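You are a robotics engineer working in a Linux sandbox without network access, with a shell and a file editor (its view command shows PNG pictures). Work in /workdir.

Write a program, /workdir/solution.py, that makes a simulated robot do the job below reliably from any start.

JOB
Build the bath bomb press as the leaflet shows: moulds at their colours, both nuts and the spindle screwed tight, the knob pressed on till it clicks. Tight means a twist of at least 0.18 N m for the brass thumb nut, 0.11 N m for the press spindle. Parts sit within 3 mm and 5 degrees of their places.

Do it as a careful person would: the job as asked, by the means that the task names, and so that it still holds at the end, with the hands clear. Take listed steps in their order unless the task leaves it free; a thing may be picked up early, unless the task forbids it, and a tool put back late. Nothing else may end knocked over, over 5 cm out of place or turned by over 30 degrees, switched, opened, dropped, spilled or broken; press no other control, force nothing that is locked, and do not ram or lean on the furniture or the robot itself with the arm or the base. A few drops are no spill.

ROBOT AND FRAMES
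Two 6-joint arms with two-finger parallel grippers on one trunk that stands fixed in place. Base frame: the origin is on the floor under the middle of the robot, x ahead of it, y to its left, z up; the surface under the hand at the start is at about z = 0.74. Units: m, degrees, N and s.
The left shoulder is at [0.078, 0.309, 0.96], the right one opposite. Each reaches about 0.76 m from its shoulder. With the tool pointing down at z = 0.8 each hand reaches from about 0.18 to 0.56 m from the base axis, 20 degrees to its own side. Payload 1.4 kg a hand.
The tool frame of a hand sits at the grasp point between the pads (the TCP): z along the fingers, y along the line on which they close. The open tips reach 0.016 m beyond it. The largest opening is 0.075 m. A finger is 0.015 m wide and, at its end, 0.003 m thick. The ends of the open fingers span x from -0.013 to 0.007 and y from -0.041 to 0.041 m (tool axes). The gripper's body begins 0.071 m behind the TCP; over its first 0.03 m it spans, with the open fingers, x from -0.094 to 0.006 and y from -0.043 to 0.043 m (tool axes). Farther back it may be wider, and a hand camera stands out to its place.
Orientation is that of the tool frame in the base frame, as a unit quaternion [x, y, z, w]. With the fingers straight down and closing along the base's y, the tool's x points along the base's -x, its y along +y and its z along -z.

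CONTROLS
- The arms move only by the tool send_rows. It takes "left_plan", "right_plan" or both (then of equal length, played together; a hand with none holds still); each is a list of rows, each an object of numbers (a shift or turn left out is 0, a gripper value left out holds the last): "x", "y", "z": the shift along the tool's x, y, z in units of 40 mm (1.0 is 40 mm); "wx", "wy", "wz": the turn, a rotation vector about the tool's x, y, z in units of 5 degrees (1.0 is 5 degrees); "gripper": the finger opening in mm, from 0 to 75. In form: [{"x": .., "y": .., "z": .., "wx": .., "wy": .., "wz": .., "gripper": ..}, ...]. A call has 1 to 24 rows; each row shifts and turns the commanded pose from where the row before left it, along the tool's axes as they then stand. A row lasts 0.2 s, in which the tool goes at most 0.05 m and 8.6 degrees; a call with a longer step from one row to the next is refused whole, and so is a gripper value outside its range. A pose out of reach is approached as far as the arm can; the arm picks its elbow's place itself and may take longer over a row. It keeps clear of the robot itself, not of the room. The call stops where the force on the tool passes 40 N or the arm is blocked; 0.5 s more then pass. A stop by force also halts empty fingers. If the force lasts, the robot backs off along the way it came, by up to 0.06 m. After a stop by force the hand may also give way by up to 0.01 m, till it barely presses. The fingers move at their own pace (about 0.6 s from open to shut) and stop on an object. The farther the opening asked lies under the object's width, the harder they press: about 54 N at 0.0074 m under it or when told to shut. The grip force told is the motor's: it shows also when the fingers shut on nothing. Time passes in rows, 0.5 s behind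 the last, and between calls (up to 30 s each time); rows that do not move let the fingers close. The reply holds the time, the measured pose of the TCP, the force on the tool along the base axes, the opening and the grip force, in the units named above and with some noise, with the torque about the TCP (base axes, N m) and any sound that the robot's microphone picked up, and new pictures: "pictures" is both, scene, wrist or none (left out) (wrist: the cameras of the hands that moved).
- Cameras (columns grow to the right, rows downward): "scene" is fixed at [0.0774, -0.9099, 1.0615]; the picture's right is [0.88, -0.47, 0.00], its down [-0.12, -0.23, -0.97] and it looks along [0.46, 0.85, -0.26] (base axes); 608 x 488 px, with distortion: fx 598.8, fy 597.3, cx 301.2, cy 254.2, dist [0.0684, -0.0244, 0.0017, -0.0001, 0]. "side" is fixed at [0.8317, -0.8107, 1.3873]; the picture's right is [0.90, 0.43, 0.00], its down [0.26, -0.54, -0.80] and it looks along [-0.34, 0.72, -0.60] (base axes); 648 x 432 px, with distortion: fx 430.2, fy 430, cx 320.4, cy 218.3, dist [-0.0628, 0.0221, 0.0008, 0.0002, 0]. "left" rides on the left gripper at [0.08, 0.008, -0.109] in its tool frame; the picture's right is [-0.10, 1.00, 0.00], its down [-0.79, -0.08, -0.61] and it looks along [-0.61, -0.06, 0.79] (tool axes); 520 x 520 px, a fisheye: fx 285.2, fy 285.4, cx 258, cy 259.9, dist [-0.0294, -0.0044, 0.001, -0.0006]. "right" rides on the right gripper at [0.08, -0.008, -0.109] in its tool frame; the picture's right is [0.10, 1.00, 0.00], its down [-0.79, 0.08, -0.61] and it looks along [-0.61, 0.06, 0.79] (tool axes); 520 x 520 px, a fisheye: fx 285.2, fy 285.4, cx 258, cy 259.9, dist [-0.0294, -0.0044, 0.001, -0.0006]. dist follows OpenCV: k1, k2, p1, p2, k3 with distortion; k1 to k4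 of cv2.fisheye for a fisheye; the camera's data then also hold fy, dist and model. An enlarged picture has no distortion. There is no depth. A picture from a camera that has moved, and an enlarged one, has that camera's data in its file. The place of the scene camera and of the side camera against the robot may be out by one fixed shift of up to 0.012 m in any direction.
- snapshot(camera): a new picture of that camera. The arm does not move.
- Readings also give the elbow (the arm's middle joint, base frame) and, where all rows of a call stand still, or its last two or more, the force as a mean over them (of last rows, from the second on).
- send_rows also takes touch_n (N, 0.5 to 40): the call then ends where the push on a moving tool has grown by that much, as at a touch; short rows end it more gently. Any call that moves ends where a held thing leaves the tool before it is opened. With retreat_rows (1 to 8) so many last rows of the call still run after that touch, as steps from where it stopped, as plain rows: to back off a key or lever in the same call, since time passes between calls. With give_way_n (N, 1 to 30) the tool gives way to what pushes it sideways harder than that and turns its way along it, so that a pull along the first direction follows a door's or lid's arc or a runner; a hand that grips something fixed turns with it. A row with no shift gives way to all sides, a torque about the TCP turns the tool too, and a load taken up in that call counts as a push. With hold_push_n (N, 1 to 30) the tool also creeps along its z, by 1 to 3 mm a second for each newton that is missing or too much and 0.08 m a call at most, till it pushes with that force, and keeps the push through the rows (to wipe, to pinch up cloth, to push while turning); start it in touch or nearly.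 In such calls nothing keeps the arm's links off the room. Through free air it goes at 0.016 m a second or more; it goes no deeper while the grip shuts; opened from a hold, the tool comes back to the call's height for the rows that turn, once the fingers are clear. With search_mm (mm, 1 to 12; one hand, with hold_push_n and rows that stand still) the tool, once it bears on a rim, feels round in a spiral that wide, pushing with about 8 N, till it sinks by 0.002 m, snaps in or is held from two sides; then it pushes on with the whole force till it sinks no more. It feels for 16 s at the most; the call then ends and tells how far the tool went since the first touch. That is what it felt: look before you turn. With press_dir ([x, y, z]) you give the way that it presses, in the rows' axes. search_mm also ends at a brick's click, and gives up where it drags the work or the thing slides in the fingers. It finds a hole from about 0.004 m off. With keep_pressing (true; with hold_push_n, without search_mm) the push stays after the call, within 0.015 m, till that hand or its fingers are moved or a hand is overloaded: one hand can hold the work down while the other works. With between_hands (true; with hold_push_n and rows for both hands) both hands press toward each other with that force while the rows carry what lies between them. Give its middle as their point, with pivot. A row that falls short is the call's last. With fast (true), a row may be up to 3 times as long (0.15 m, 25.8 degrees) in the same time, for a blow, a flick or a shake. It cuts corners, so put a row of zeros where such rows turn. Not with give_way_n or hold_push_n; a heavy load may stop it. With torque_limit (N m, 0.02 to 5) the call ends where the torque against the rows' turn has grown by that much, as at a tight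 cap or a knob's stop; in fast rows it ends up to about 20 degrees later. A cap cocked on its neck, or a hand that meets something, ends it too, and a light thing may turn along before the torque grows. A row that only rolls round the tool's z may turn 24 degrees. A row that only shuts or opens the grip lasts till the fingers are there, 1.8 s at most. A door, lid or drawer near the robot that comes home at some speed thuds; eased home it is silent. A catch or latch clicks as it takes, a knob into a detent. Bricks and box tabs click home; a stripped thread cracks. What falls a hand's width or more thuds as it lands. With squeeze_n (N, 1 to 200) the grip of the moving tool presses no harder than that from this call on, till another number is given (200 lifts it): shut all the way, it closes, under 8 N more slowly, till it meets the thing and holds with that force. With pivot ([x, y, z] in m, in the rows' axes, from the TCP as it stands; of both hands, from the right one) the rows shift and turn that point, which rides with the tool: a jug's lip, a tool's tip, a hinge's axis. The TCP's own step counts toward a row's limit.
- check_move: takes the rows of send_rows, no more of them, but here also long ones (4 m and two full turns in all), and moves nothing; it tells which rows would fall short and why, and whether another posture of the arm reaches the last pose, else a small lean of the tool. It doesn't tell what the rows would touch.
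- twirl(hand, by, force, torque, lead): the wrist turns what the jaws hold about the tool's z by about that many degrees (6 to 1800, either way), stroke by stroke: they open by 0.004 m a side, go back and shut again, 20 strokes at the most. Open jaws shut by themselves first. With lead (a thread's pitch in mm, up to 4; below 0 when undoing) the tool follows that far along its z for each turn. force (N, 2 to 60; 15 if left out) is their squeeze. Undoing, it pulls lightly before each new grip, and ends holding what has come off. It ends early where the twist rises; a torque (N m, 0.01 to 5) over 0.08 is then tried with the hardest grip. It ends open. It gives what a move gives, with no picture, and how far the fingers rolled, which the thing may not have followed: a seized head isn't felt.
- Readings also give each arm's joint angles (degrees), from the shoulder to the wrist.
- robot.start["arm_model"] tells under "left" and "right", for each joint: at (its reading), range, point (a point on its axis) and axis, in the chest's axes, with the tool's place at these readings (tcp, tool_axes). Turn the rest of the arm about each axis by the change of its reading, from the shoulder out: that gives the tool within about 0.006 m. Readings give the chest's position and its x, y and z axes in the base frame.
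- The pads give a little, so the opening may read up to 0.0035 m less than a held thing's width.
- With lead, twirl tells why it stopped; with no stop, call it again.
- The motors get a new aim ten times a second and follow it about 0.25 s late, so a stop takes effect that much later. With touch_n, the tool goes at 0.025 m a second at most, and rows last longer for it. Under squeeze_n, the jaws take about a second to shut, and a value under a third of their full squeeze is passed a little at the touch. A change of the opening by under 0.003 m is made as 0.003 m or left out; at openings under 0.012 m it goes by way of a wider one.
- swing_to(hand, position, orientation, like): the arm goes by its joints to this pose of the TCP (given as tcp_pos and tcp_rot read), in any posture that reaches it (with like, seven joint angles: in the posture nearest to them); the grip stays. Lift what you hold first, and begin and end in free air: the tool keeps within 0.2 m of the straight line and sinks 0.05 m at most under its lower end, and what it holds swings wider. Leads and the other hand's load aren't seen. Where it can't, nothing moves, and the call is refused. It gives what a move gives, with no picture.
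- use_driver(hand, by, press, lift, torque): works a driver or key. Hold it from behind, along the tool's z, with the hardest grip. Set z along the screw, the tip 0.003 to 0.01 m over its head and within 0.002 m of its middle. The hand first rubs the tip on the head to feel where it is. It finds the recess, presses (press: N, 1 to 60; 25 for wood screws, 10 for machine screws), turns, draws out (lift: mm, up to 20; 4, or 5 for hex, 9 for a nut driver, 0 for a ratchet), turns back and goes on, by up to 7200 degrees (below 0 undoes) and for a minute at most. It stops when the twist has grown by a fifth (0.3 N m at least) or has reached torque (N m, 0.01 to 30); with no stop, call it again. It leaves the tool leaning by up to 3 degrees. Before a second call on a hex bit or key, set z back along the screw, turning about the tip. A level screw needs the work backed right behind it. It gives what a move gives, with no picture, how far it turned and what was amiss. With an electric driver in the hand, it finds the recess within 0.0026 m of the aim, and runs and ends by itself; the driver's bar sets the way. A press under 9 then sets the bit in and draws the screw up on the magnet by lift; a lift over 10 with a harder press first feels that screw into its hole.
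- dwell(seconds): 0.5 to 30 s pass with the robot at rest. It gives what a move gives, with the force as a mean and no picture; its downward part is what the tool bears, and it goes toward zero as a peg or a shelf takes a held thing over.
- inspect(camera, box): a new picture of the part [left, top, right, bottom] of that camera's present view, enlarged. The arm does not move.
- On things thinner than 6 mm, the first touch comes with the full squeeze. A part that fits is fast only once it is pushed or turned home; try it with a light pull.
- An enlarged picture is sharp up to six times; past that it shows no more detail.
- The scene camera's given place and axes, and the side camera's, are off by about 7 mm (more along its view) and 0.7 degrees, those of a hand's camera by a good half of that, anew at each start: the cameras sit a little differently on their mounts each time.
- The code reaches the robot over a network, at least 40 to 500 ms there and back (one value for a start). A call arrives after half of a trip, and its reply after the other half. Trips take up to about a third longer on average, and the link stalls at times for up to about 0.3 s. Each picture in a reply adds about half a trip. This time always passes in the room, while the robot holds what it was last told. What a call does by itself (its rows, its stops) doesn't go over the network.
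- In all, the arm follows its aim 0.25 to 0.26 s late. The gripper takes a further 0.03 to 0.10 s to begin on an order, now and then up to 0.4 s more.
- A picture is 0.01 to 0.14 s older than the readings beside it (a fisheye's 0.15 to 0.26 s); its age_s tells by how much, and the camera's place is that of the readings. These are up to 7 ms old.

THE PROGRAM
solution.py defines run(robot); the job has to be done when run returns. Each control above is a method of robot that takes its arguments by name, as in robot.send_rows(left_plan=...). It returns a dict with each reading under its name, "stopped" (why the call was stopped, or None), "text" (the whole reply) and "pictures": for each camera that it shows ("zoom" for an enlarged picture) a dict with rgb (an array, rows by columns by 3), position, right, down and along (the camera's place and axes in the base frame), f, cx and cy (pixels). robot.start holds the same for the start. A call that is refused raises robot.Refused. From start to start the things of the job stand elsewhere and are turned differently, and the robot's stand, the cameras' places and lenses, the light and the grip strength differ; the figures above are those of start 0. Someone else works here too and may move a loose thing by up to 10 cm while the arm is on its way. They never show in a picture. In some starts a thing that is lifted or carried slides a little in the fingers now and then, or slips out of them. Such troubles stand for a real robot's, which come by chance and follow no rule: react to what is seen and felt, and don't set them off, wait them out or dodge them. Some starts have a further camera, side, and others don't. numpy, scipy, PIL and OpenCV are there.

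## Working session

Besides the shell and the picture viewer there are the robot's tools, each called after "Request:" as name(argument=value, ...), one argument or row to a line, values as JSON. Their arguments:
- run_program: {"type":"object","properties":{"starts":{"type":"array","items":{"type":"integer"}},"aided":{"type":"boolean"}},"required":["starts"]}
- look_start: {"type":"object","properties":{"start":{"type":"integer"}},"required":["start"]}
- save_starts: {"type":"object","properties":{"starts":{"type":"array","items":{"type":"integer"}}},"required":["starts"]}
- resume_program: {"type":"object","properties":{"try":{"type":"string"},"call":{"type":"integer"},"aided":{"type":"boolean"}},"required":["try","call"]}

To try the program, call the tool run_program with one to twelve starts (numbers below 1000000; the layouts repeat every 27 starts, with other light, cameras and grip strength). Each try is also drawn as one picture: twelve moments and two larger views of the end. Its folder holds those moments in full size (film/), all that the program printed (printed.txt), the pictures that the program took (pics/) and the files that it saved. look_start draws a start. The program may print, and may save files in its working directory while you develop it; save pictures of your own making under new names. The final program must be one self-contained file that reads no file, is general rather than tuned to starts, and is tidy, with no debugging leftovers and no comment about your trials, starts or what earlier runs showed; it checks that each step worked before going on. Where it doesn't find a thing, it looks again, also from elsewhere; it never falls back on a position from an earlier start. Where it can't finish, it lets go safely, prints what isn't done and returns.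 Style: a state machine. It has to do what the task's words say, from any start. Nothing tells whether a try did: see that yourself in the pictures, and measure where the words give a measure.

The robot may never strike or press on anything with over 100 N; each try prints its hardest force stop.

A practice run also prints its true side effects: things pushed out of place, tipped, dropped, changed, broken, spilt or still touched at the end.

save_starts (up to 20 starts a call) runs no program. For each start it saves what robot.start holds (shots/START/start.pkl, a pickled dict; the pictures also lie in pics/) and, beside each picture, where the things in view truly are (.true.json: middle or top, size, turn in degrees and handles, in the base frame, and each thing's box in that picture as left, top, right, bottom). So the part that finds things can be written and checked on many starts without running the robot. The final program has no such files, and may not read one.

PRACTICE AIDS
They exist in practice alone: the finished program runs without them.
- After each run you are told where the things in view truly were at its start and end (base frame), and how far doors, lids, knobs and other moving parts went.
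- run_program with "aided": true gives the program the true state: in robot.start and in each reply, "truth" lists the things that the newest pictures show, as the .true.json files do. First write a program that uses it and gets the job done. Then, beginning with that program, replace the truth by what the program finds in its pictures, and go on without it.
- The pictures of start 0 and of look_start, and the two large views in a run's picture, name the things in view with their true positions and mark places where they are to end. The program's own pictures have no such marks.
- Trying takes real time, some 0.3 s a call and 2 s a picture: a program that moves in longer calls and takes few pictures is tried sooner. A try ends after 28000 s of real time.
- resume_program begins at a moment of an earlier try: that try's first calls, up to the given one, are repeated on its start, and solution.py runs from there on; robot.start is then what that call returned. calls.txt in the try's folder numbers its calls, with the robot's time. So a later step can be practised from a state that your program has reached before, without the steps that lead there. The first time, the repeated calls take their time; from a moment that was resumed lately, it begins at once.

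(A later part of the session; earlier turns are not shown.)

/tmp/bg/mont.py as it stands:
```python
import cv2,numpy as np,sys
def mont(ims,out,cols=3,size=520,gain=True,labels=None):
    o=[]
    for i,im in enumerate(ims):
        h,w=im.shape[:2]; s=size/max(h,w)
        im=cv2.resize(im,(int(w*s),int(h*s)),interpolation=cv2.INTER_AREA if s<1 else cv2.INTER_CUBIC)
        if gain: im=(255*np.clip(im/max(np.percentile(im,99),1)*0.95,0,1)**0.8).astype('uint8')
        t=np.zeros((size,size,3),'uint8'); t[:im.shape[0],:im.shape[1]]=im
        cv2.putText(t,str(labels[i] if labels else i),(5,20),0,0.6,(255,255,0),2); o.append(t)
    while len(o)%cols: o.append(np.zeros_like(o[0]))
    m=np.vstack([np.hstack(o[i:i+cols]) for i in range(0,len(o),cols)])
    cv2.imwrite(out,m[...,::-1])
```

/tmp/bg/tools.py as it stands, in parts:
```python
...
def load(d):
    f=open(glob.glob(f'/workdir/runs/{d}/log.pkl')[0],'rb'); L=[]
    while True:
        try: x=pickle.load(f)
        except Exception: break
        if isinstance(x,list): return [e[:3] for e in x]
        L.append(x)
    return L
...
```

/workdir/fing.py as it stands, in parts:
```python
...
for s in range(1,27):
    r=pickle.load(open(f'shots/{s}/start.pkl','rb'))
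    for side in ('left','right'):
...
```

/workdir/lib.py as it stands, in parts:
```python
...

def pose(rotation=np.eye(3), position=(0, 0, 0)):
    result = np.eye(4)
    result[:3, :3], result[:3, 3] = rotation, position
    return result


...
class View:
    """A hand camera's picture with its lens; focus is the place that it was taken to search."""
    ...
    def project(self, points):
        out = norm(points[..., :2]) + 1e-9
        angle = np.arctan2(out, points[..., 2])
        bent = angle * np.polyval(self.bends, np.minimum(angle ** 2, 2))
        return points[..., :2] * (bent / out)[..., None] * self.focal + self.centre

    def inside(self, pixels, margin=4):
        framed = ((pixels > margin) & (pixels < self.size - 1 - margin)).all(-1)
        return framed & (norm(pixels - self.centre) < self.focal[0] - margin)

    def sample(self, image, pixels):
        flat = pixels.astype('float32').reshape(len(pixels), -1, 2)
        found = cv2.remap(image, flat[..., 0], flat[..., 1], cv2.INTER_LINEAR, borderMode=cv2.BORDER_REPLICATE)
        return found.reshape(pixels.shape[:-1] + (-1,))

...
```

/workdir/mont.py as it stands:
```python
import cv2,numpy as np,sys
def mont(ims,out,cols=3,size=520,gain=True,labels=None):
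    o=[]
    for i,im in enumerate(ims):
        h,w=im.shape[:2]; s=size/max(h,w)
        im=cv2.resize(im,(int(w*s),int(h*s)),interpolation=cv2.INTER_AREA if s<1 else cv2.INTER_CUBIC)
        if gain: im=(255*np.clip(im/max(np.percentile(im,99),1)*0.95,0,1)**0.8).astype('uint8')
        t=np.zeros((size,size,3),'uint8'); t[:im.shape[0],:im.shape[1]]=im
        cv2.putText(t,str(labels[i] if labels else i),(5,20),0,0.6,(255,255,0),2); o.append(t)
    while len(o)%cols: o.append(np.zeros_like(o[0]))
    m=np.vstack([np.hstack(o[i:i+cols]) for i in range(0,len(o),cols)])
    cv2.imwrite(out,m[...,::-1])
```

Request:
run_program(
  starts=[55,56,68,73],
)

```text
start 55: the program ran to its end; ended at 1988 s after 921 calls; force stops 0; side effects: none; picture: runs/023_start55/film.png
truly, at the start (base frame, m): press base middle [0.475, -0.128, 0.81], turned -96.0 degrees; pink lower mould middle [0.442, 0.117, 0.759], turned -89.0 degrees; mould sleeve middle [0.704, 0.197, 0.766], turned 93.0 degrees; pink upper mould middle [0.524, 0.203, 0.762], turned -89.0 degrees; yellow lower mould middle [0.438, 0.285, 0.759], turned -89.0 degrees; mould sleeve middle [0.608, 0.205, 0.77], turned -89.0 degrees; yellow upper mould middle [0.526, 0.119, 0.762], turned -89.0 degrees; teal lower mould middle [0.44, 0.201, 0.759], turned -89.0 degrees; mould sleeve middle [0.61, 0.121, 0.77], turned -89.0 degrees; teal upper mould middle [0.509, 0.356, 0.758], turned -11.0 degrees; wide press plate middle [0.59, -0.12, 0.761], turned -90.0 degrees; red head bar middle [0.696, -0.164, 0.755], turned -90.0 degrees; stop tube middle [0.56, -0.35, 0.775], turned -90.0 degrees; stop tube middle [0.618, -0.425, 0.771], turned -163.0 degrees; brass thumb nut middle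 [0.48, -0.345, 0.751], turned -90.0 degrees; brass thumb nut middle [0.48, -0.405, 0.751], turned -90.0 degrees
truly, at the end (base frame, m): press base middle [0.307, -0.011, 0.81], turned -90.0 degrees; pink lower mould middle [0.312, 0.068, 0.769], turned -121.0 degrees; mould sleeve middle [0.312, 0.069, 0.786], turned 66.0 degrees; pink upper mould middle [0.312, 0.069, 0.804], turned -90.0 degrees; yellow lower mould middle [0.312, -0.011, 0.769], turned -171.0 degrees; mould sleeve middle [0.311, -0.01, 0.786], turned 64.0 degrees; yellow upper mould middle [0.311, -0.011, 0.804], turned 165.0 degrees; teal lower mould middle [0.312, -0.089, 0.769], turned -57.0 degrees; mould sleeve middle [0.312, -0.089, 0.786], turned 179.0 degrees; teal upper mould middle [0.311, -0.09, 0.804], turned 63.0 degrees; wide press plate middle [0.313, -0.01, 0.828], turned 90.0 degrees; red head bar middle [0.312, -0.011, 0.862], turned -90.0 degrees; stop tube middle [0.313, -0.148, 0.791], turned -47.0 degrees; stop tube middle [0.312, 0.127, 0.791], turned -80.0 degrees; brass thumb nut middle [0.313, -0.148, 0.877], turned 34.0 degrees; brass thumb nut middle [0.312, 0.126, 0.877], turned 125.0 degrees
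Not done: spindle, knob
3996 s real, 1988 s; 220 teal upper mould: the teal upper mould sticks; 292 pink upper mould: the pink upper mould sticks; 408 plate: a part has slipped out of the fingers; 413 plate: the plate is not where it was; 589 nut: the nut is not where it was; 622 nut: a part has slipped out of the fingers; 743 spindle: a part has slipped out of the fingers; 787 spindle: the spindle is not where it was; 804 spindle: the spindle is not where it was; 824 spindle: the spindle is not where it was; 835 spindle: the spindle is not where it was; 855 spindle: the spindle is not where it was

start 56: the program ran to its end; ended at 1280 s after 687 calls; force stops 0; side effects: none; picture: runs/023_start56/film.png
truly, at the start (base frame, m): press base middle [0.49, -0.07, 0.81], turned -90.0 degrees; pink lower mould middle [0.461, 0.166, 0.759], turned -90.0 degrees; mould sleeve middle [0.698, 0.4, 0.766], turned -130.0 degrees; pink upper mould middle [0.545, 0.25, 0.762], turned -90.0 degrees; yellow lower mould middle [0.461, 0.334, 0.759], turned -90.0 degrees; mould sleeve middle [0.629, 0.25, 0.77], turned -90.0 degrees; yellow upper mould middle [0.545, 0.166, 0.762], turned -90.0 degrees; teal lower mould middle [0.461, 0.25, 0.759], turned -90.0 degrees; mould sleeve middle [0.629, 0.166, 0.77], turned -90.0 degrees; teal upper mould middle [0.545, 0.334, 0.762], turned -90.0 degrees; wide press plate middle [0.59, -0.07, 0.761], turned -90.0 degrees; red head bar middle [0.668, -0.147, 0.762], turned -86.0 degrees; stop tube middle [0.56, -0.3, 0.775], turned -90.0 degrees; stop tube middle [0.557, -0.492, 0.771], turned 79.0 degrees; brass thumb nut middle [0.48, -0.295, 0.751], turned -90.0 degrees; brass thumb nut middle [0.458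, -0.383, 0.751], turned 104.0 degrees
truly, at the end (base frame, m): press base middle [0.302, 0.005, 0.81], turned -90.0 degrees; pink lower mould middle [0.307, 0.083, 0.769], turned -30.0 degrees; mould sleeve middle [0.307, 0.083, 0.786], turned 94.0 degrees; pink upper mould middle [0.306, 0.083, 0.804], turned -30.0 degrees; yellow lower mould middle [0.307, 0.005, 0.769], turned 134.0 degrees; mould sleeve middle [0.308, 0.006, 0.786], turned -132.0 degrees; yellow upper mould middle [0.307, 0.006, 0.804], turned 131.0 degrees; teal lower mould middle [0.308, -0.073, 0.769], turned 46.0 degrees; mould sleeve middle [0.307, -0.074, 0.786], turned -174.0 degrees; teal upper mould middle [0.307, -0.074, 0.804], turned 26.0 degrees; wide press plate middle [0.308, 0.006, 0.828], turned -89.0 degrees; red head bar middle [0.705, -0.144, 0.759], turned -82.0 degrees; stop tube middle [0.309, -0.131, 0.791], turned 106.0 degrees; stop tube middle [0.307, 0.143, 0.791], turned 172.0 degrees; brass thumb nut middle [0.48, -0.295, 0.751], turned -90.0 degrees; brass thumb nut middle [0.458, -0.383, 0.751], turned 104.0 degrees
Not done: bar, nut, nut, spindle, knob
2424 s real, 1280 s; 411 bar: the right hand is held up; 426 bar: the right hand is held up; 439 bar: the right hand is held up; 452 bar: the right hand is held up; 463 bar: the right hand is held up; 480 bar: the right hand is held up; 583 bar: no bar is in sight; 685 bar: no bar is in sight

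start 68: the program ran to its end; ended at 835 s after 442 calls; force stops 3, the hardest at 40 N; side effects: none; picture: runs/023_start68/film.png
truly, at the start (base frame, m): press base middle [0.469, -0.065, 0.81], turned -94.0 degrees; pink lower mould middle [0.461, 0.166, 0.759], turned -90.0 degrees; mould sleeve middle [0.627, 0.417, 0.766], turned 120.0 degrees; pink upper mould middle [0.545, 0.25, 0.762], turned -90.0 degrees; yellow lower mould middle [0.461, 0.334, 0.759], turned -90.0 degrees; mould sleeve middle [0.644, 0.272, 0.77], turned -21.0 degrees; yellow upper mould middle [0.545, 0.166, 0.762], turned -90.0 degrees; teal lower mould middle [0.461, 0.25, 0.759], turned -90.0 degrees; mould sleeve middle [0.629, 0.166, 0.77], turned -90.0 degrees; teal upper mould middle [0.545, 0.334, 0.762], turned -90.0 degrees; wide press plate middle [0.59, -0.07, 0.761], turned -90.0 degrees; red head bar middle [0.657, -0.07, 0.763], turned -90.0 degrees; stop tube middle [0.56, -0.3, 0.775], turned -90.0 degrees; stop tube middle [0.609, -0.511, 0.771], turned -68.0 degrees; brass thumb nut middle [0.48, -0.295, 0.751], turned -90.0 degrees; brass thumb nut middle [0.451, -0.356, 0.752], turned 179.0 degrees
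truly, at the end (base frame, m): press base middle [0.317, 0.002, 0.81], turned -90.0 degrees; pink lower mould middle [0.323, 0.081, 0.769], turned -139.0 degrees; mould sleeve middle [0.322, 0.081, 0.786], turned 32.0 degrees; pink upper mould middle [0.322, 0.081, 0.804], turned -70.0 degrees; yellow lower mould middle [0.322, 0.002, 0.769], turned 133.0 degrees; mould sleeve middle [0.322, 0.002, 0.786], turned -82.0 degrees; yellow upper mould middle [0.322, 0.002, 0.804], turned 159.0 degrees; teal lower mould middle [0.324, -0.076, 0.769], turned -55.0 degrees; mould sleeve middle [0.324, -0.077, 0.786], turned -174.0 degrees; teal upper mould middle [0.324, -0.077, 0.804], turned 82.0 degrees; wide press plate middle [0.591, -0.066, 0.761], turned -90.0 degrees; red head bar middle [0.657, -0.07, 0.763], turned -90.0 degrees; stop tube middle [0.323, -0.134, 0.791], turned 55.0 degrees; stop tube middle [0.322, 0.139, 0.791], turned -7.0 degrees; brass thumb nut middle [0.48, -0.295, 0.751], turned -90.0 degrees; brass thumb nut middle [0.451, -0.356, 0.752], turned 179.0 degrees
Not done: plate, bar, nut, nut, spindle, knob
1624 s real, 835 s; 189 teal upper mould: the teal upper mould sticks; 283 tube: the base is not where it was; 344 tube: the base is not where it was; 389 plate: the plate is not where it was; 391 plate: ); the commanded pose is now the measured one; 397 plate: the plate is not where it was; 406 plate: the plate is not where it was; 416 plate: the right hand is held up; 422 plate: the plate is not where it was; 428 plate: the plate is not where it was; 431 plate: the right hand is held up; 435 plate: ); the commanded pose is now the measured one

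start 73: the program ran to its end; ended at 1405 s after 679 calls; force stops 0; side effects: press upper pink on the floor; picture: runs/023_start73/film.png
truly, at the start (base frame, m): press base middle [0.468, -0.125, 0.81], turned -87.0 degrees; pink lower mould middle [0.463, 0.127, 0.759], turned -92.0 degrees; mould sleeve middle [0.636, 0.289, 0.77], turned -92.0 degrees; pink upper mould middle [0.549, 0.208, 0.762], turned -92.0 degrees; yellow lower mould middle [0.468, 0.295, 0.759], turned -92.0 degrees; mould sleeve middle [0.633, 0.205, 0.77], turned -92.0 degrees; yellow upper mould middle [0.547, 0.124, 0.762], turned -92.0 degrees; teal lower mould middle [0.465, 0.211, 0.759], turned -92.0 degrees; mould sleeve middle [0.63, 0.121, 0.77], turned -92.0 degrees; teal upper mould middle [0.616, 0.365, 0.758], turned 52.0 degrees; wide press plate middle [0.59, -0.12, 0.761], turned -90.0 degrees; red head bar middle [0.657, -0.12, 0.763], turned -90.0 degrees; stop tube middle [0.554, -0.378, 0.775], turned -92.0 degrees; stop tube middle [0.532, -0.483, 0.775], turned 98.0 degrees; brass thumb nut middle [0.474, -0.37, 0.751], turned -92.0 degrees; brass thumb nut middle [0.484, -0.432, 0.751], turned -138.0 degrees
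truly, at the end (base frame, m): press base middle [0.308, -0.017, 0.81], turned -91.0 degrees; pink lower mould middle [0.316, 0.061, 0.769], turned -55.0 degrees; mould sleeve middle [0.316, 0.062, 0.786], turned 179.0 degrees; pink upper mould middle [0.423, 0.507, 0.018], turned 22.0 degrees; yellow lower mould middle [0.314, -0.017, 0.769], turned -138.0 degrees; mould sleeve middle [0.314, -0.016, 0.786], turned -143.0 degrees; yellow upper mould middle [0.314, -0.016, 0.804], turned 60.0 degrees; teal lower mould middle [0.313, -0.096, 0.769], turned -47.0 degrees; mould sleeve middle [0.312, -0.096, 0.786], turned -168.0 degrees; teal upper mould middle [0.312, -0.096, 0.804], turned 101.0 degrees; wide press plate middle [0.59, -0.12, 0.761], turned -90.0 degrees; red head bar middle [0.657, -0.12, 0.763], turned -90.0 degrees; stop tube middle [0.554, -0.378, 0.775], turned -92.0 degrees; stop tube middle [0.532, -0.483, 0.775], turned 98.0 degrees; brass thumb nut middle [0.474, -0.37, 0.751], turned -92.0 degrees; brass thumb nut middle [0.484, -0.432, 0.751], turned -138.0 degrees
Not done: pink upper mould, tube, tube, plate, bar, nut, nut, spindle, knob
2502 s real, 1405 s; 209 teal upper mould: the teal upper mould sticks; 243 teal upper mould: the teal upper mould sticks; 298 yellow upper mould: the yellow upper mould sticks; 326 yellow upper mould: the yellow upper mould sticks; 375 pink upper mould: the pink upper mould sticks; 479 pink upper mould: no pink upper mould is in sight; 577 pink upper mould: no pink upper mould is in sight; 676 pink upper mould: no pink upper mould is in sight
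```

```bash
cd /workdir; awk '$1>=170 && $1<=260' runs/023_start73/notes.txt | cut -c1-170
```

```text
 171  311     look l sleev:0.68 tupp:0.22
 171  311   at grasp [ 0.32 -0.5   0.4   0.19 -0.05 -0.08]
 172  314   took sleeve 53.2
 174  315     look l sleev:0.74 tupp:0.21
 174  315   in hand [-0.46  0.01 -0.39  0.2  -0.28  0.38]
 174  315 == bring sleeve left
 174  315   route left 0.86 0.0
 176  321     look l base:0.72 sleev:0.75
 176  321 == enter sleeve left
 176  321     align [ 0.71 -1.7  13.13 -0.29 -0.42 -0.03]
 177  323     align [ 0.07 -1.12 -0.36 -0.17  0.12  0.18]
 178  323     look l base:0.70 sleev:0.77
 178  323     align [-0.58 -1.53 -0.29 -0.24  0.13  0.06]
 179  324     align [-1.    0.83 -0.49 -0.01  0.23  0.04]
 180  325     align [ 0.31 -0.45  0.81 -0.16  0.07  0.07]
 182  327     look l base:0.73 sleev:0.84
 182  327   entered [ 0.46  0.28 -6.15 -0.29 -0.15  0.09]
 182  327 == lower sleeve left
 184  330   shifted base [-0.81 -1.49 -0.37 -0.14  0.12 -0.28] 0.63 0.76
 184  330     look l base:0.76 sleev:0.80
 184  330   seated [ 0.77  0.47  0.13  0.28 -0.4   0.16]
 184  330 == release sleeve left
 187  333     look l base:0.72 sleev:0.83
 187  333   sits [ 0.96  0.31 -0.71] 0.7
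 187  333 == tick_off sleeve left
 187  333   ticked [ 1.44 77.66 -0.4 ]
 187  333 == choose sleeve left
 187  333   sits [294.75 465.05 -44.96] 0.3
 187  333 == plan teal upper mould left
 187  333   plan left True 1.3 0.2 [-0.34  0.   -0.94] [591.71 380.19 732.21] [-0.01  0.02  1.  ]
 187  333 == grasp teal upper mould left
 187  333   route left 0.86 -1.2
 189  343   shifted teal upper mould [-0.76 -2.42 -1.54 -0.18  0.06 -0.01] 0.31 0.76
 189  343     look l black:0.62 tupp:0.76
 189  343   at grasp [ -4.49   3.9  -52.64  -0.49  -0.35   0.01]
 191  345   shifted teal upper mould [ 1.58 -2.27 -0.97 -0.13 -0.01  0.48] 0.31 0.9
 191  345     look l tupp:0.90
 191  345   at grasp [  0.01   1.86 -29.07  -0.04  -0.53   0.52]
 193  347     look l tupp:0.77
 193  347   at grasp [ 2.43 -0.33 -0.86  0.01  0.49  0.14]
 195  348     look l tupp:0.88
 195  348   at grasp [-1.15  0.32  0.8   0.03 -0.24 -0.32]
 196  351   took teal upper mould 52.5
 198  352     look l tupp:0.88
 198  352   in hand [-0.03 -0.09 -2.49 -0.01  0.1   0.11]
 198  352 == bring teal upper mould left
 198  352   route left 0.9 0.0
 200  358     look l base:0.74 tupp:0.80
 200  358 == enter teal upper mould left
 200  358     align [-0.34 -7.3  17.05 -0.76  0.44 -0.56]
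 201  360     align [ 1.61  1.74 -2.78  0.18  0.11  0.62]
 202  362     align [-0.17 -0.06  0.37  0.19  0.07  0.46]
 203  362     look l base:0.77 tupp:0.83
 203  362     align [ 0.36  0.68  0.02  0.26 -0.    0.49]
 205  364     look l base:0.79 tupp:0.76
 205  364   entered [-0.35 -0.8  -4.42 -0.07 -0.46  0.28]
 205  364 == lower teal upper mould left
 207  366     look l base:0.88 sleev:0.46 tupp:0.86
 207  366   seated [ 1.6  -1.73  5.39 -0.28 -0.71 -0.35]
 209  368   shifted base [0.71 0.82 0.12 0.08 0.12 0.22] 0.78 0.92
 209  368     look l base:0.92 sleev:0.43 tupp:0.86
 209  368   seated [ 2.11 -2.21  5.18 -0.54 -1.14 -0.42]
 209  368 TROUBLE the teal upper mould sticks
 209  368 == recover teal upper mould left
 211  371     look l sleev:0.42 tupp:0.85
 211  371 == choose teal upper mould left
 211  371 == set_down teal upper mould left
 211  371   stage [400.  40. 740.] [0. 0. 1.] [0. 0. 1.]
 211  371   route left 0.9 0.0
 213  376     look l pupp:0.17 tupp:0.81
 215  380   set down [-0.63  0.4  -1.25  0.08 -0.07  0.04]
 218  383     look l sleev:0.18 sleev:0.37 pupp:0.16 tupp:0.87
 218  383 == choose teal upper mould left
 218  383   sits [104.   123.55 -44.95] 1.0
 218  383 == plan teal upper mould left
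 218  383   plan left True 1.5 0.0 [ 0.  0. -1.] [397.89  41.12 735.69] [-0.02  0.01  1.  ]
 218  383 == grasp teal upper mould left
 218  383   route left 0.86 0.0
 220  391   shifted black tray [ 1.15 -2.26 -0.03  0.   -0.01  0.15] 0.39 0.6
 220  391   shifted teal upper mould [-0.43  0.69 -0.6   0.09  0.01  1.01] 0.71 0.81
 220  391     look l yupp:0.50 black:0.60 tupp:0.81
 220  391   at grasp [ -1.52  -0.3  -49.08   0.12  -0.38   0.77]
 222  393     look l yupp:0.40 tupp:0.88
 222  393   at grasp [ -0.19   0.14 -31.37  -0.07  -0.03  -0.65]
 224  396     look l tupp:0.83
 224  396   at grasp [-0.13  0.24  0.77 -0.05 -0.01 -0.59]
 225  398   took teal upper mould 52.5
 227  399     look l tupp:0.89
 227  399   in hand [ 0.09  0.19 -1.18 -0.07 -0.11  0.45]
 227  399 == bring teal upper mould left
 227  399   route left 0.9 0.0
 230  407     look l base:0.73 tupp:0.86
 230  407 == enter teal upper mould left
 230  407     align [ 0.18  1.59 10.27  0.21 -0.02  0.07]
 231  409     align [ 1.01 -1.02  2.5   0.35 -0.11  0.07]
 232  409     look l base:0.71 tupp:0.92
 232  409     align [ 1.25 -0.99  2.67  0.32 -0.14 -0.1 ]
 233  410     align [-0.51  2.6  -3.83  0.26  0.09 -0.1 ]
 234  412     align [ 1.81 -2.73  4.92 -0.35 -0.29  0.01]
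 235  413     align [-1.05  2.17 -3.37 -0.1   0.12  0.01]
 236  414     align [ 0.54 -2.46  3.78 -0.57 -0.35  0.02]
 239  417     look l base:0.70 tupp:0.92
 239  417   entered [-0.58 -0.78 -4.52 -0.28  0.01 -0.19]
 239  417 == lower teal upper mould left
 241  419     look l base:0.70 tupp:0.77
 241  419   seated [-0.18 -0.33  2.57 -0.01 -0.2  -0.27]
 243  421     look l base:0.71 tupp:0.77
 243  421   seated [-0.26 -0.33  2.54 -0.23 -0.27 -0.39]
 243  421 TROUBLE the teal upper mould sticks
 243  421 == recover teal upper mould left
 245  424     look l tupp:0.94
 245  424 == choose teal upper mould left
 245  424 == set_down teal upper mould left
 245  424   stage [400.  40. 740.] [0. 0. 1.] [0. 0. 1.]
 245  424   route left 0.9 0.0
 247  429     look l yupp:0.40 pupp:0.26 tupp:0.92
 249  433   set down [-0.59 -0.66 -2.83  0.02 -0.09  0.02]
 252  435     look l yupp:0.49 pupp:0.25 tupp:0.89
 252  435 == choose teal upper mould left
 252  435   sits [104.97 123.01 -44.89] 0.3
 252  435 == plan teal upper mould left
 252  435   plan left True 1.5 0.0 [ 0.  0. -1.] [398.65  40.37 736.14] [-0.    0.01  1.  ]
 252  435 == grasp teal upper mould left
 252  435   route left 0.827 -0.0
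 254  442     look l black:0.67 tupp:0.82
 254  442   at grasp [  0.53  -1.06 -51.47  -0.02   0.19   1.26]
 256  444   shifted teal upper mould [-0.63 -0.77  0.26 -0.08  0.06 -0.03] 0.83 0.92
 256  444     look l sleev:0.43 tupp:0.92
 256  444   at grasp [ -2.25   0.82 -29.55   0.    -0.33  -0.23]
 258  446   shifted teal upper mould [-1.19 -0.97  0.37 -0.05 -0.03  0.03] 0.79 0.95
 258  446     look l sleev:0.13 sleev:0.42 tupp:0.95
 258  446   at grasp [-0.13  0.77  0.77  0.32 -0.03 -0.32]
 259  449   took teal upper mould 52.6
```

```bash
cd /workdir && grep -h 'seated' runs/022_start*/notes.txt | awk '{print}' | cut -c1-90 | head -70
```

```text
  62  138   seated [ 2.18  0.22 -2.77  0.43 -1.05  0.01]
  85  177   seated [-0.58  0.66 -0.03  0.32  0.34  0.13]
 105  213   seated [-0.06  0.29 -0.28 -0.81 -0.77 -0.09]
 129  252   seated [-0.72  0.41  0.2   0.12  0.14 -0.02]
 157  297   seated [ 0.25  0.2  -0.09 -0.31 -0.13 -0.01]
 199  370   seated [-0.05 -0.83 -0.43  0.08  0.29 -0.24]
 223  412   seated [-0.7  -1.56  0.48 -0.2  -0.05 -0.27]
 249  457   seated [ 0.11  0.29  1.07 -0.05 -0.23  0.18]
 272  496   seated [-0.1   1.34  2.6   0.05 -0.2  -0.07]
 274  498   seated [-0.04  1.33  2.39 -0.07 -0.25 -0.09]
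 307  565   seated [ 0.92 -0.12  0.37  0.    0.06  0.12]
 338  616   seated [ 0.24  0.62  2.95  0.3  -0.48 -0.06]
 340  618   seated [ 0.24  0.68  0.14  0.25 -0.42  0.01]
 394  711   seated [ 0.35  0.48  3.5   0.17  0.1  -0.12]
 444  800   seated [ 1.28  0.39 11.48  5.15 -0.85 -0.26]
 447  804   seated [ 1.31  0.44 11.42  5.24 -0.81 -0.28]
  66  185   seated [ 0.38 -0.37 -0.37 -0.16  0.08 -0.  ]
  86  220   seated [-0.57  0.85  0.32  0.4   0.42  0.13]
 117  262   seated [ 0.28 -0.33 -0.69 -0.19 -0.24 -0.34]
 144  303   seated [ 0.45 -0.29  0.06 -0.06 -0.34  0.3 ]
 164  335   seated [-0.35 -0.45  0.86 -0.03 -0.06 -0.05]
 201  399   seated [ 0.64  0.17 -0.23  0.02 -0.14  0.25]
 221  434   seated [ 0.36 -0.11  1.01  0.07 -0.06  0.36]
 246  476   seated [-0.16 -0.11  2.98  0.18  0.15 -0.24]
 248  479   seated [-0.16 -0.06  2.5   0.29  0.09 -0.23]
 268  512   seated [-0.22  0.02  2.03  0.19  0.15 -0.13]
 300  568   seated [ 0.6  -0.38  0.31  0.2  -0.05 -0.32]
 327  613   seated [0.7  1.19 0.24 0.21 0.06 0.16]
 427  801   seated [ 0.07  0.15  5.1   0.65 -0.36 -0.11]
  57  120   seated [-0.51  0.02  0.17 -0.26  0.85  0.18]
  84  159   seated [-0.36  0.72 -0.25  0.21  0.09 -0.07]
 104  189   seated [ 1.6  -1.34 -1.37  0.15 -0.91 -0.41]
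 127  241   seated [ 0.42 -0.66 -1.12  0.21  0.04 -0.19]
 151  275   seated [ 0.01 -0.42  1.66 -0.07 -0.2  -0.15]
 171  306   seated [-0.13 -1.35  0.09  0.19 -0.11  0.05]
 211  366   seated [ 0.32 -0.31  0.08  0.04 -0.1   0.01]
 234  400   seated [-0.6  -1.04  2.51 -0.55  0.34 -0.13]
 236  402   seated [-0.41 -1.31  2.15 -0.49  0.13 -0.19]
 257  436   seated [-0.3   1.17  0.83  0.    0.06 -0.02]
 281  473   seated [ 0.   -0.37  2.07 -0.01  0.38  0.02]
 307  517   seated [ 0.3  -0.3   0.7  -0.08  0.24 -0.3 ]
 334  560   seated [-0.22  0.84  0.15  0.21  0.04 -0.04]
 385  638   seated [ 0.6  -0.12  3.53  0.05  0.11 -0.04]
  58  113   seated [ 0.16  0.86  0.16 -0.01  0.8  -0.17]
  78  138   seated [ 0.01  0.41 -0.97 -0.26 -0.18  0.3 ]
  99  166   seated [-1.27 -1.27 -1.02 -0.71  0.16 -0.09]
 139  223   seated [-0.94 -0.33 -0.03 -0.36 -0.22  0.12]
 164  255   seated [-0.32  1.61  0.33 -0.03 -0.2  -0.14]
 190  289   seated [-1.13  0.18  0.91  0.04  0.13  0.05]
 213  320   seated [ 1.93  0.8   0.37 -0.03 -0.15  0.06]
 236  352   seated [-0.57  1.23  2.73  0.33  0.27  0.03]
 238  353   seated [-0.33  1.76  2.46  0.33  0.35 -0.02]
 262  386   seated [-0.27  0.57  1.63 -0.03 -0.12  0.1 ]
 288  425   seated [ 0.94 -0.3   0.3   0.14 -0.2   0.12]
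 315  465   seated [ 0.22 -4.16 -0.07 -2.24  0.27 -0.16]
 346  508   seated [-0.35  0.4   0.49  0.29  0.43  0.32]
 402  575   seated [-0.13  1.29  3.59  0.36  0.02 -0.28]
 458  649   seated [ 0.81  0.87  0.16  2.61 -0.65 -0.13]
 500  709   seated [-0.79  1.05  6.57  0.41 -0.15  0.05]
 563  836   seated [-0.75  1.02  6.45  0.31  0.43  0.47]
 633  982   seated [ 0.79 -0.62  8.   -0.02  0.07  0.48]
```

```bash
cd /workdir && awk '$1>=262 && $1<=392' runs/023_start73/notes.txt | grep -v 'route\|align\|at grasp\| look ' | cut -c1-150
```

```text
 263  454 == enter teal upper mould left
 270  463   entered [-0.25 -0.64 -3.15 -0.07  0.16  0.1 ]
 270  463 == lower teal upper mould left
 272  465   seated [-0.01 -0.6   2.38  0.09 -0.16  0.02]
 272  465 == release teal upper mould left
 275  468   sits [ 0.26 -0.44  0.35] 0.5
 275  468 == tick_off teal upper mould left
 275  468   ticked [ -0.23 -78.69  26.35]
 275  468 == choose teal upper mould left
 275  468   sits [231.45 142.17 -39.84] 0.7
 275  468 == plan yellow upper mould left
 275  468   plan left True 1.5 0.0 [ 0.  0. -1.] [525.67 139.37 740.31] [-0.01  0.01  1.  ]
 275  468 == grasp yellow upper mould left
 278  478   shifted yellow upper mould [ 1.26  0.38 -0.31  0.09 -0.13 -2.49] 0.64 0.8
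 282  483   shifted yellow upper mould [-0.37 -0.85 -0.01  0.    0.09 -0.37] 0.73 0.82
 283  485   took yellow upper mould 52.4
 285  487   in hand [ 0.22  0.15 -2.21 -0.11  0.17 -0.42]
 285  487 == bring yellow upper mould left
 287  492 == enter yellow upper mould left
 294  500   entered [-0.45  0.86 -6.29  0.44 -0.01  0.29]
 294  500 == lower yellow upper mould left
 296  502   seated [ 0.27  0.87  3.42 -0.04 -0.37  0.2 ]
 298  504   seated [ 0.3   0.81  3.11 -0.02 -0.38  0.31]
 298  504 TROUBLE the yellow upper mould sticks
 298  504 == recover yellow upper mould left
 300  507 == choose yellow upper mould left
 300  507 == set_down yellow upper mould left
 300  507   stage [400.  20. 740.] [0. 0. 1.] [0. 0. 1.]
 304  516   set down [ 1.31  0.27 -3.21  0.03 -0.22 -0.31]
 307  519 == choose yellow upper mould left
 307  519   sits [105.03  23.48 -44.13] 0.4
 307  519 == plan yellow upper mould left
 307  519   plan left True 1.5 0.0 [ 0.  0. -1.] [399.05  20.71 737.04] [0.01 0.01 1.  ]
 307  519 == grasp yellow upper mould left
 309  529   shifted black tray [ 0.86 -1.96  0.01  0.   -0.01 -0.31] 0.28 0.59
 311  532   shifted yellow upper mould [ 0.02 -1.05 -0.48 -0.05  0.08 -1.13] 0.77 0.85
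 314  536   took yellow upper mould 52.6
 316  538   in hand [-0.88 -0.21 -2.66  0.03  0.08  0.07]
 316  538 == bring yellow upper mould left
 318  542 == enter yellow upper mould left
 322  547   entered [ 0.99 -0.28 -5.51  0.25  0.19 -0.54]
 322  547 == lower yellow upper mould left
 324  550   seated [ 1.04  0.4   4.06  0.01 -0.15 -0.01]
 326  552   seated [ 0.9   0.31  4.08  0.02 -0.18 -0.02]
 326  552 TROUBLE the yellow upper mould sticks
 326  552 == recover yellow upper mould left
 328  554 == choose yellow upper mould left
 328  554 == set_down yellow upper mould left
 328  554   stage [400.  20. 740.] [0. 0. 1.] [0. 0. 1.]
 332  563   set down [-0.44 -0.3  -2.75  0.02 -0.15 -0.14]
 335  566 == choose yellow upper mould left
 335  566   sits [105.6   23.35 -44.5 ] 0.4
 335  566 == plan yellow upper mould left
 335  566   plan left True 1.5 0.0 [ 0.  0. -1.] [399.57  20.45 736.72] [-0.01  0.    1.  ]
 335  566 == grasp yellow upper mould left
 342  578   took yellow upper mould 52.4
 344  579   in hand [ 0.74 -0.11 -0.52  0.07 -0.16  0.02]
 344  579 == bring yellow upper mould left
 346  584 == enter yellow upper mould left
 350  589   entered [-0.61  0.38 -7.17 -0.12 -0.08 -0.07]
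 350  589 == lower yellow upper mould left
 352  591   seated [-0.11  0.25  1.52 -0.3  -0.01  0.02]
 352  591 == release yellow upper mould left
 355  595   sits [-0.35  0.34  0.11] 0.3
 355  595 == tick_off yellow upper mould left
 355  595   ticked [-0.38  2.01 26.24]
 355  595 == choose yellow upper mould left
 355  595   sits [232.56 145.63 -43.6 ] 0.9
 355  595 == plan pink upper mould left
 355  595   plan left True 1.5 0.0 [ 0.  0. -1.] [528.36 219.08 735.68] [-0.01  0.02  1.  ]
 355  595 == grasp pink upper mould left
 357  601   shifted pink upper mould [-1.58  2.6  -0.06 -0.08  0.03  0.03] 0.29 0.84
 362  607   took pink upper mould 52.6
 364  609   in hand [ 0.13  0.19 -2.01 -0.14  0.12  0.28]
 364  609 == bring pink upper mould left
 366  613   shifted pink upper mould [-0.34  0.77  1.12  0.25  0.49 -0.01] 0.78 0.88
 366  613 == enter pink upper mould left
 371  619   entered [ 0.39  1.18 -6.83 -0.01 -0.08  0.37]
 371  619 == lower pink upper mould left
 373  621   seated [ 0.12  1.01  3.83 -0.01 -0.01  0.34]
 375  623   seated [ 0.1   0.92  3.66 -0.19 -0.18  0.29]
 375  623 TROUBLE the pink upper mould sticks
 375  623 == recover pink upper mould left
 377  626 == choose pink upper mould left
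 377  626 == set_down pink upper mould left
 377  626   stage [400. 420. 740.] [0. 0. 1.] [0. 0. 1.]
 381  635   set down [ 1.1   0.45 -1.51  0.25 -0.1  -0.22]
 384  638   lost pink upper mould [400.94 420.32 740.77]
 384  638 == choose pink upper mould left
 384  638 == search pink upper mould left
 388  648   unsure pink upper mould 0.18 [410. 447. 763.] pink upper mould 0.14 [418. 428. 763.] pink upper mould 0.14 [414. 456. 763.]
 392  659   unsure pink upper mould 0.24 [434. 475. 763.] pink upper mould 0.20 [478. 480. 763.] pink upper mould 0.20 [295.  75. 781.]
```

View /workdir/runs/023_start73/film.png

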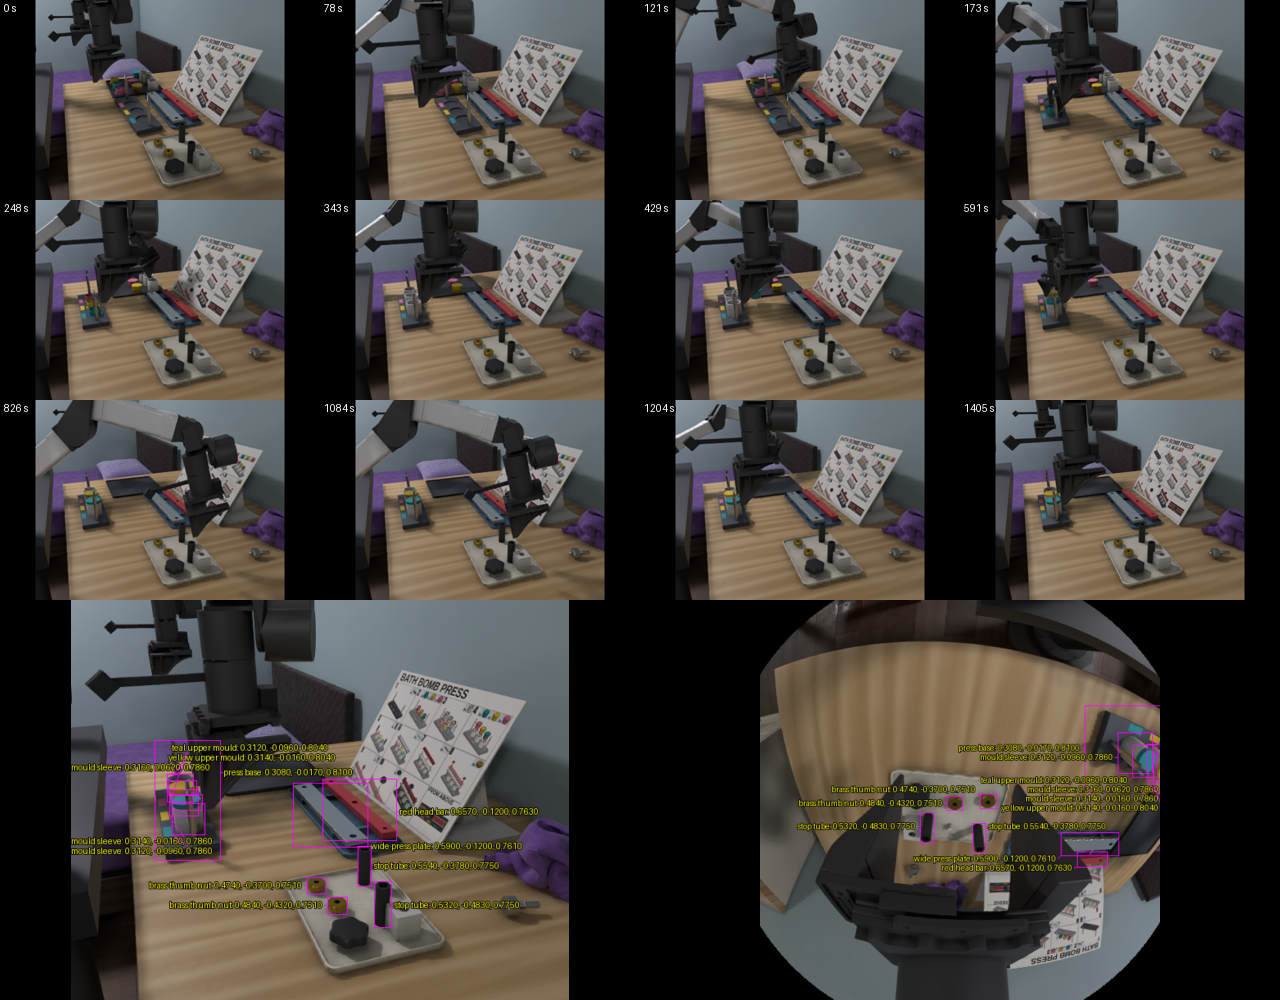

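```bash
cd /workdir && cat ov.py; python ov.py 023:73 379 384 386 388
```

```text
import sys,cv2,glob
from mont import mont
ims=[];lab=[]
for a in sys.argv[1:]:
    if '_' in a or ':' in a: run=a if '_' in a else a.replace(':','_start'); continue
    F=sorted(glob.glob(f'/workdir/runs/{run}/ov/*.jpg')); f=min(F,key=lambda f:abs(int(f[-8:-4])-int(a))); ims.append(cv2.imread(f)[...,::-1]); lab.append(run[9:]+':'+f[-8:-4])
n=len(ims); mont(ims,'/workdir/v/a.png',3 if n>4 or n==3 else 2,620 if n>4 or n==3 else 780,gain=False,labels=lab)
```

View /workdir/v/a.png

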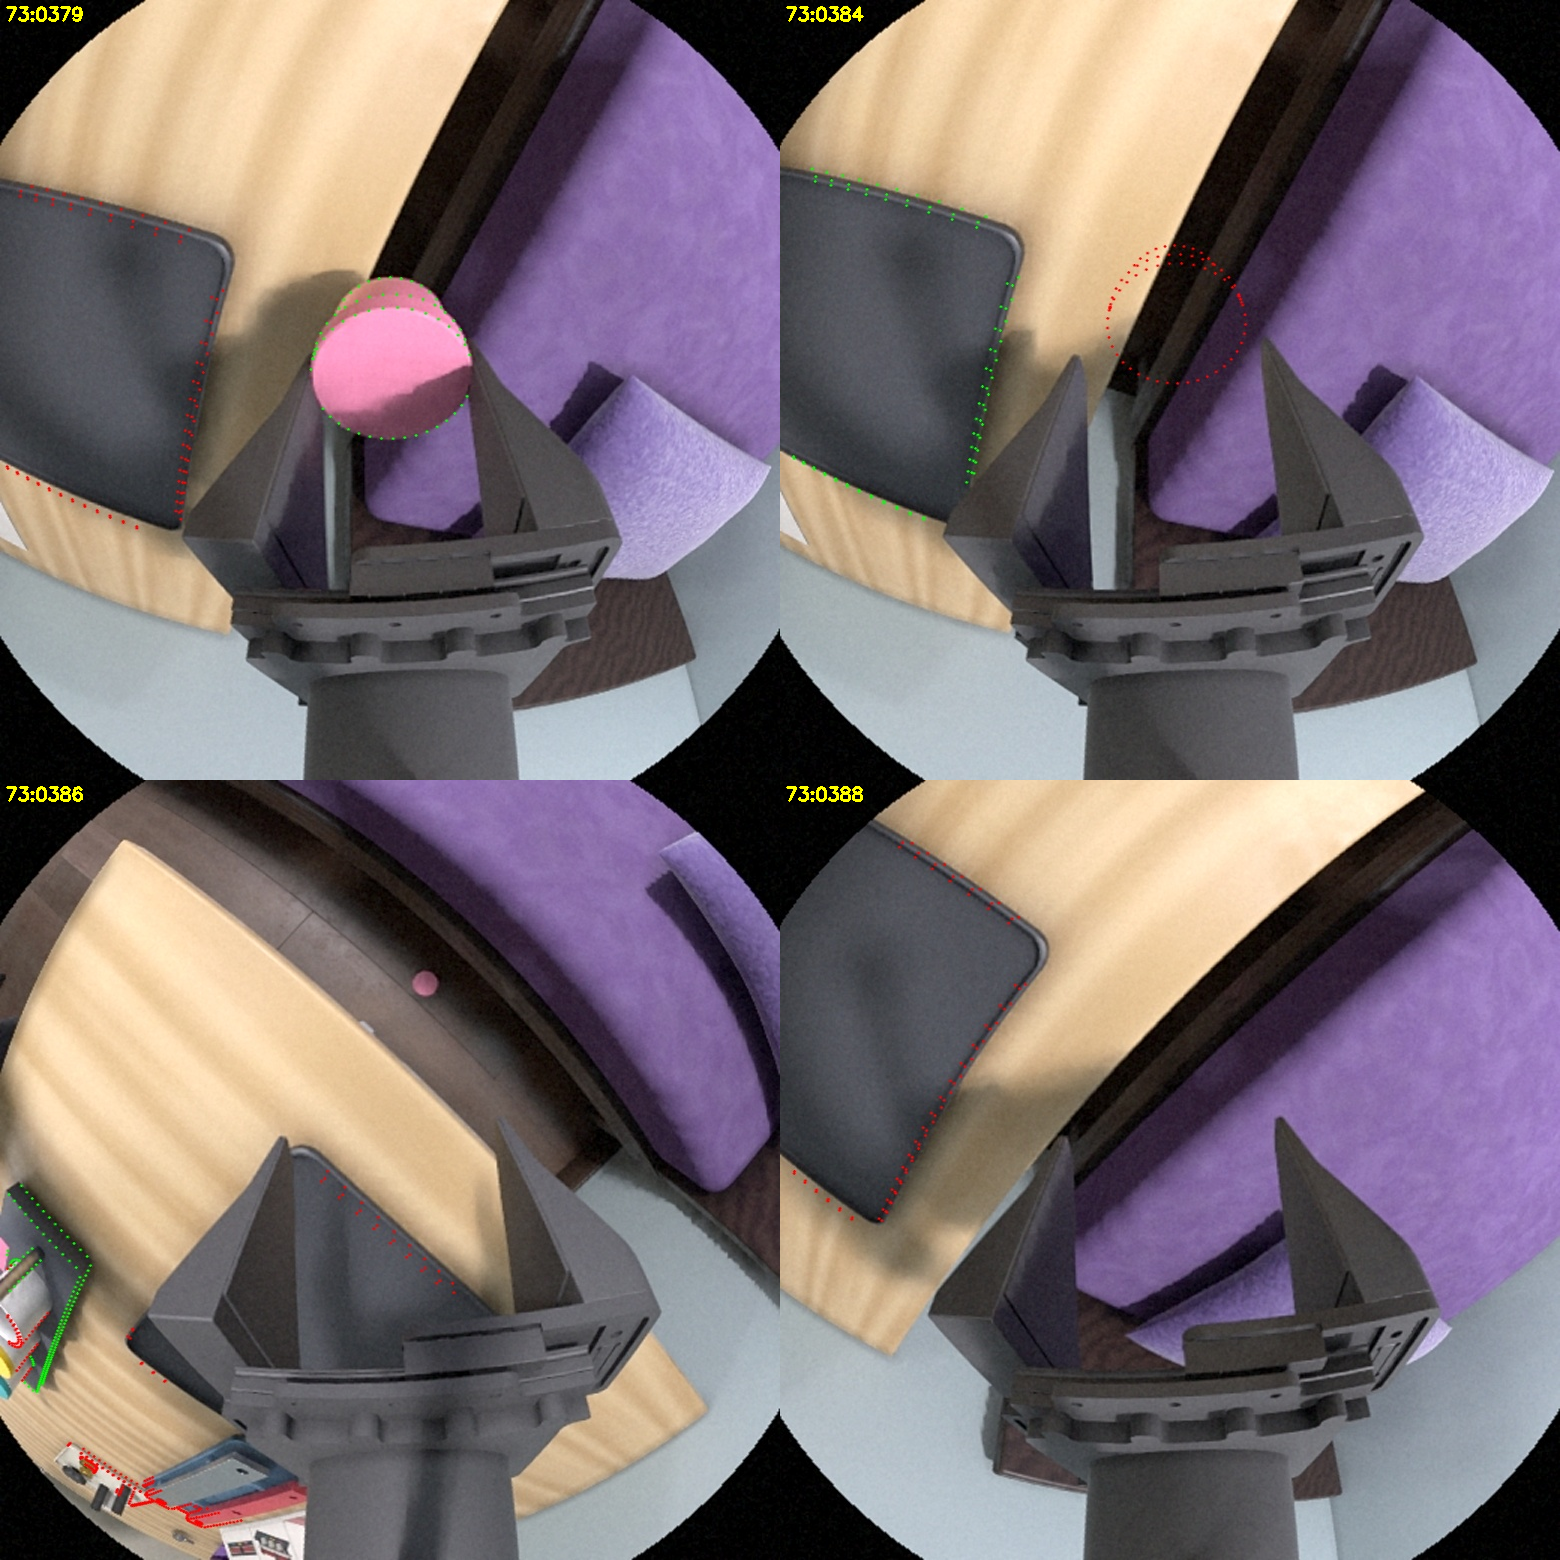

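```bash
cd /workdir && ls shots | tr '\n' ' '; cat > t40.py <<'EOF'
from lib import *
from tools import *
ims=[];lab=[]
for s in range(27):
    S=pickle.load(open(f'shots/{s}/start.pkl','rb')); xs=np.arange(0.8,0.1,-0.003); ys=np.arange(0.7,-0.9,-0.003)
    P=np.stack([*np.meshgrid(xs,ys,indexing='ij'),np.full((len(xs),len(ys)),0.74)],-1); out=np.zeros(P.shape,'uint8')
    for side in 'left','right':
        p=S['pictures'][side]; v=View(p); R=np.array([p[k] for k in('right','down','along')]); u=v.project((P-p['position'])@R.T)
        m=v.inside(u)&((P[...,1]>0.05)==(side=='left')); out[m]=v.sample(v.rgb,u)[m]
    for x in 0.2,0.25: out[int((0.8-x)/0.003),::3]=(255,0,0)
    for y in 0.4,0.5,-0.6,-0.7: out[::3,int((0.7-y)/0.003)]=(0,255,0)
    ims.append(out[60:]); cv2.putText(ims[-1],str(s),(240,20),0,0.7,(255,255,0),2)
cv2.imwrite('v/a.png',np.vstack([np.hstack(ims[i:i+3]) for i in range(0,27,3)])[...,::-1])
EOF
python t40.py
```

```text
0 1 10 11 12 13 14 15 16 17 18 19 2 20 21 22 23 24 25 26 3 4 5 6 7 8 9 
```

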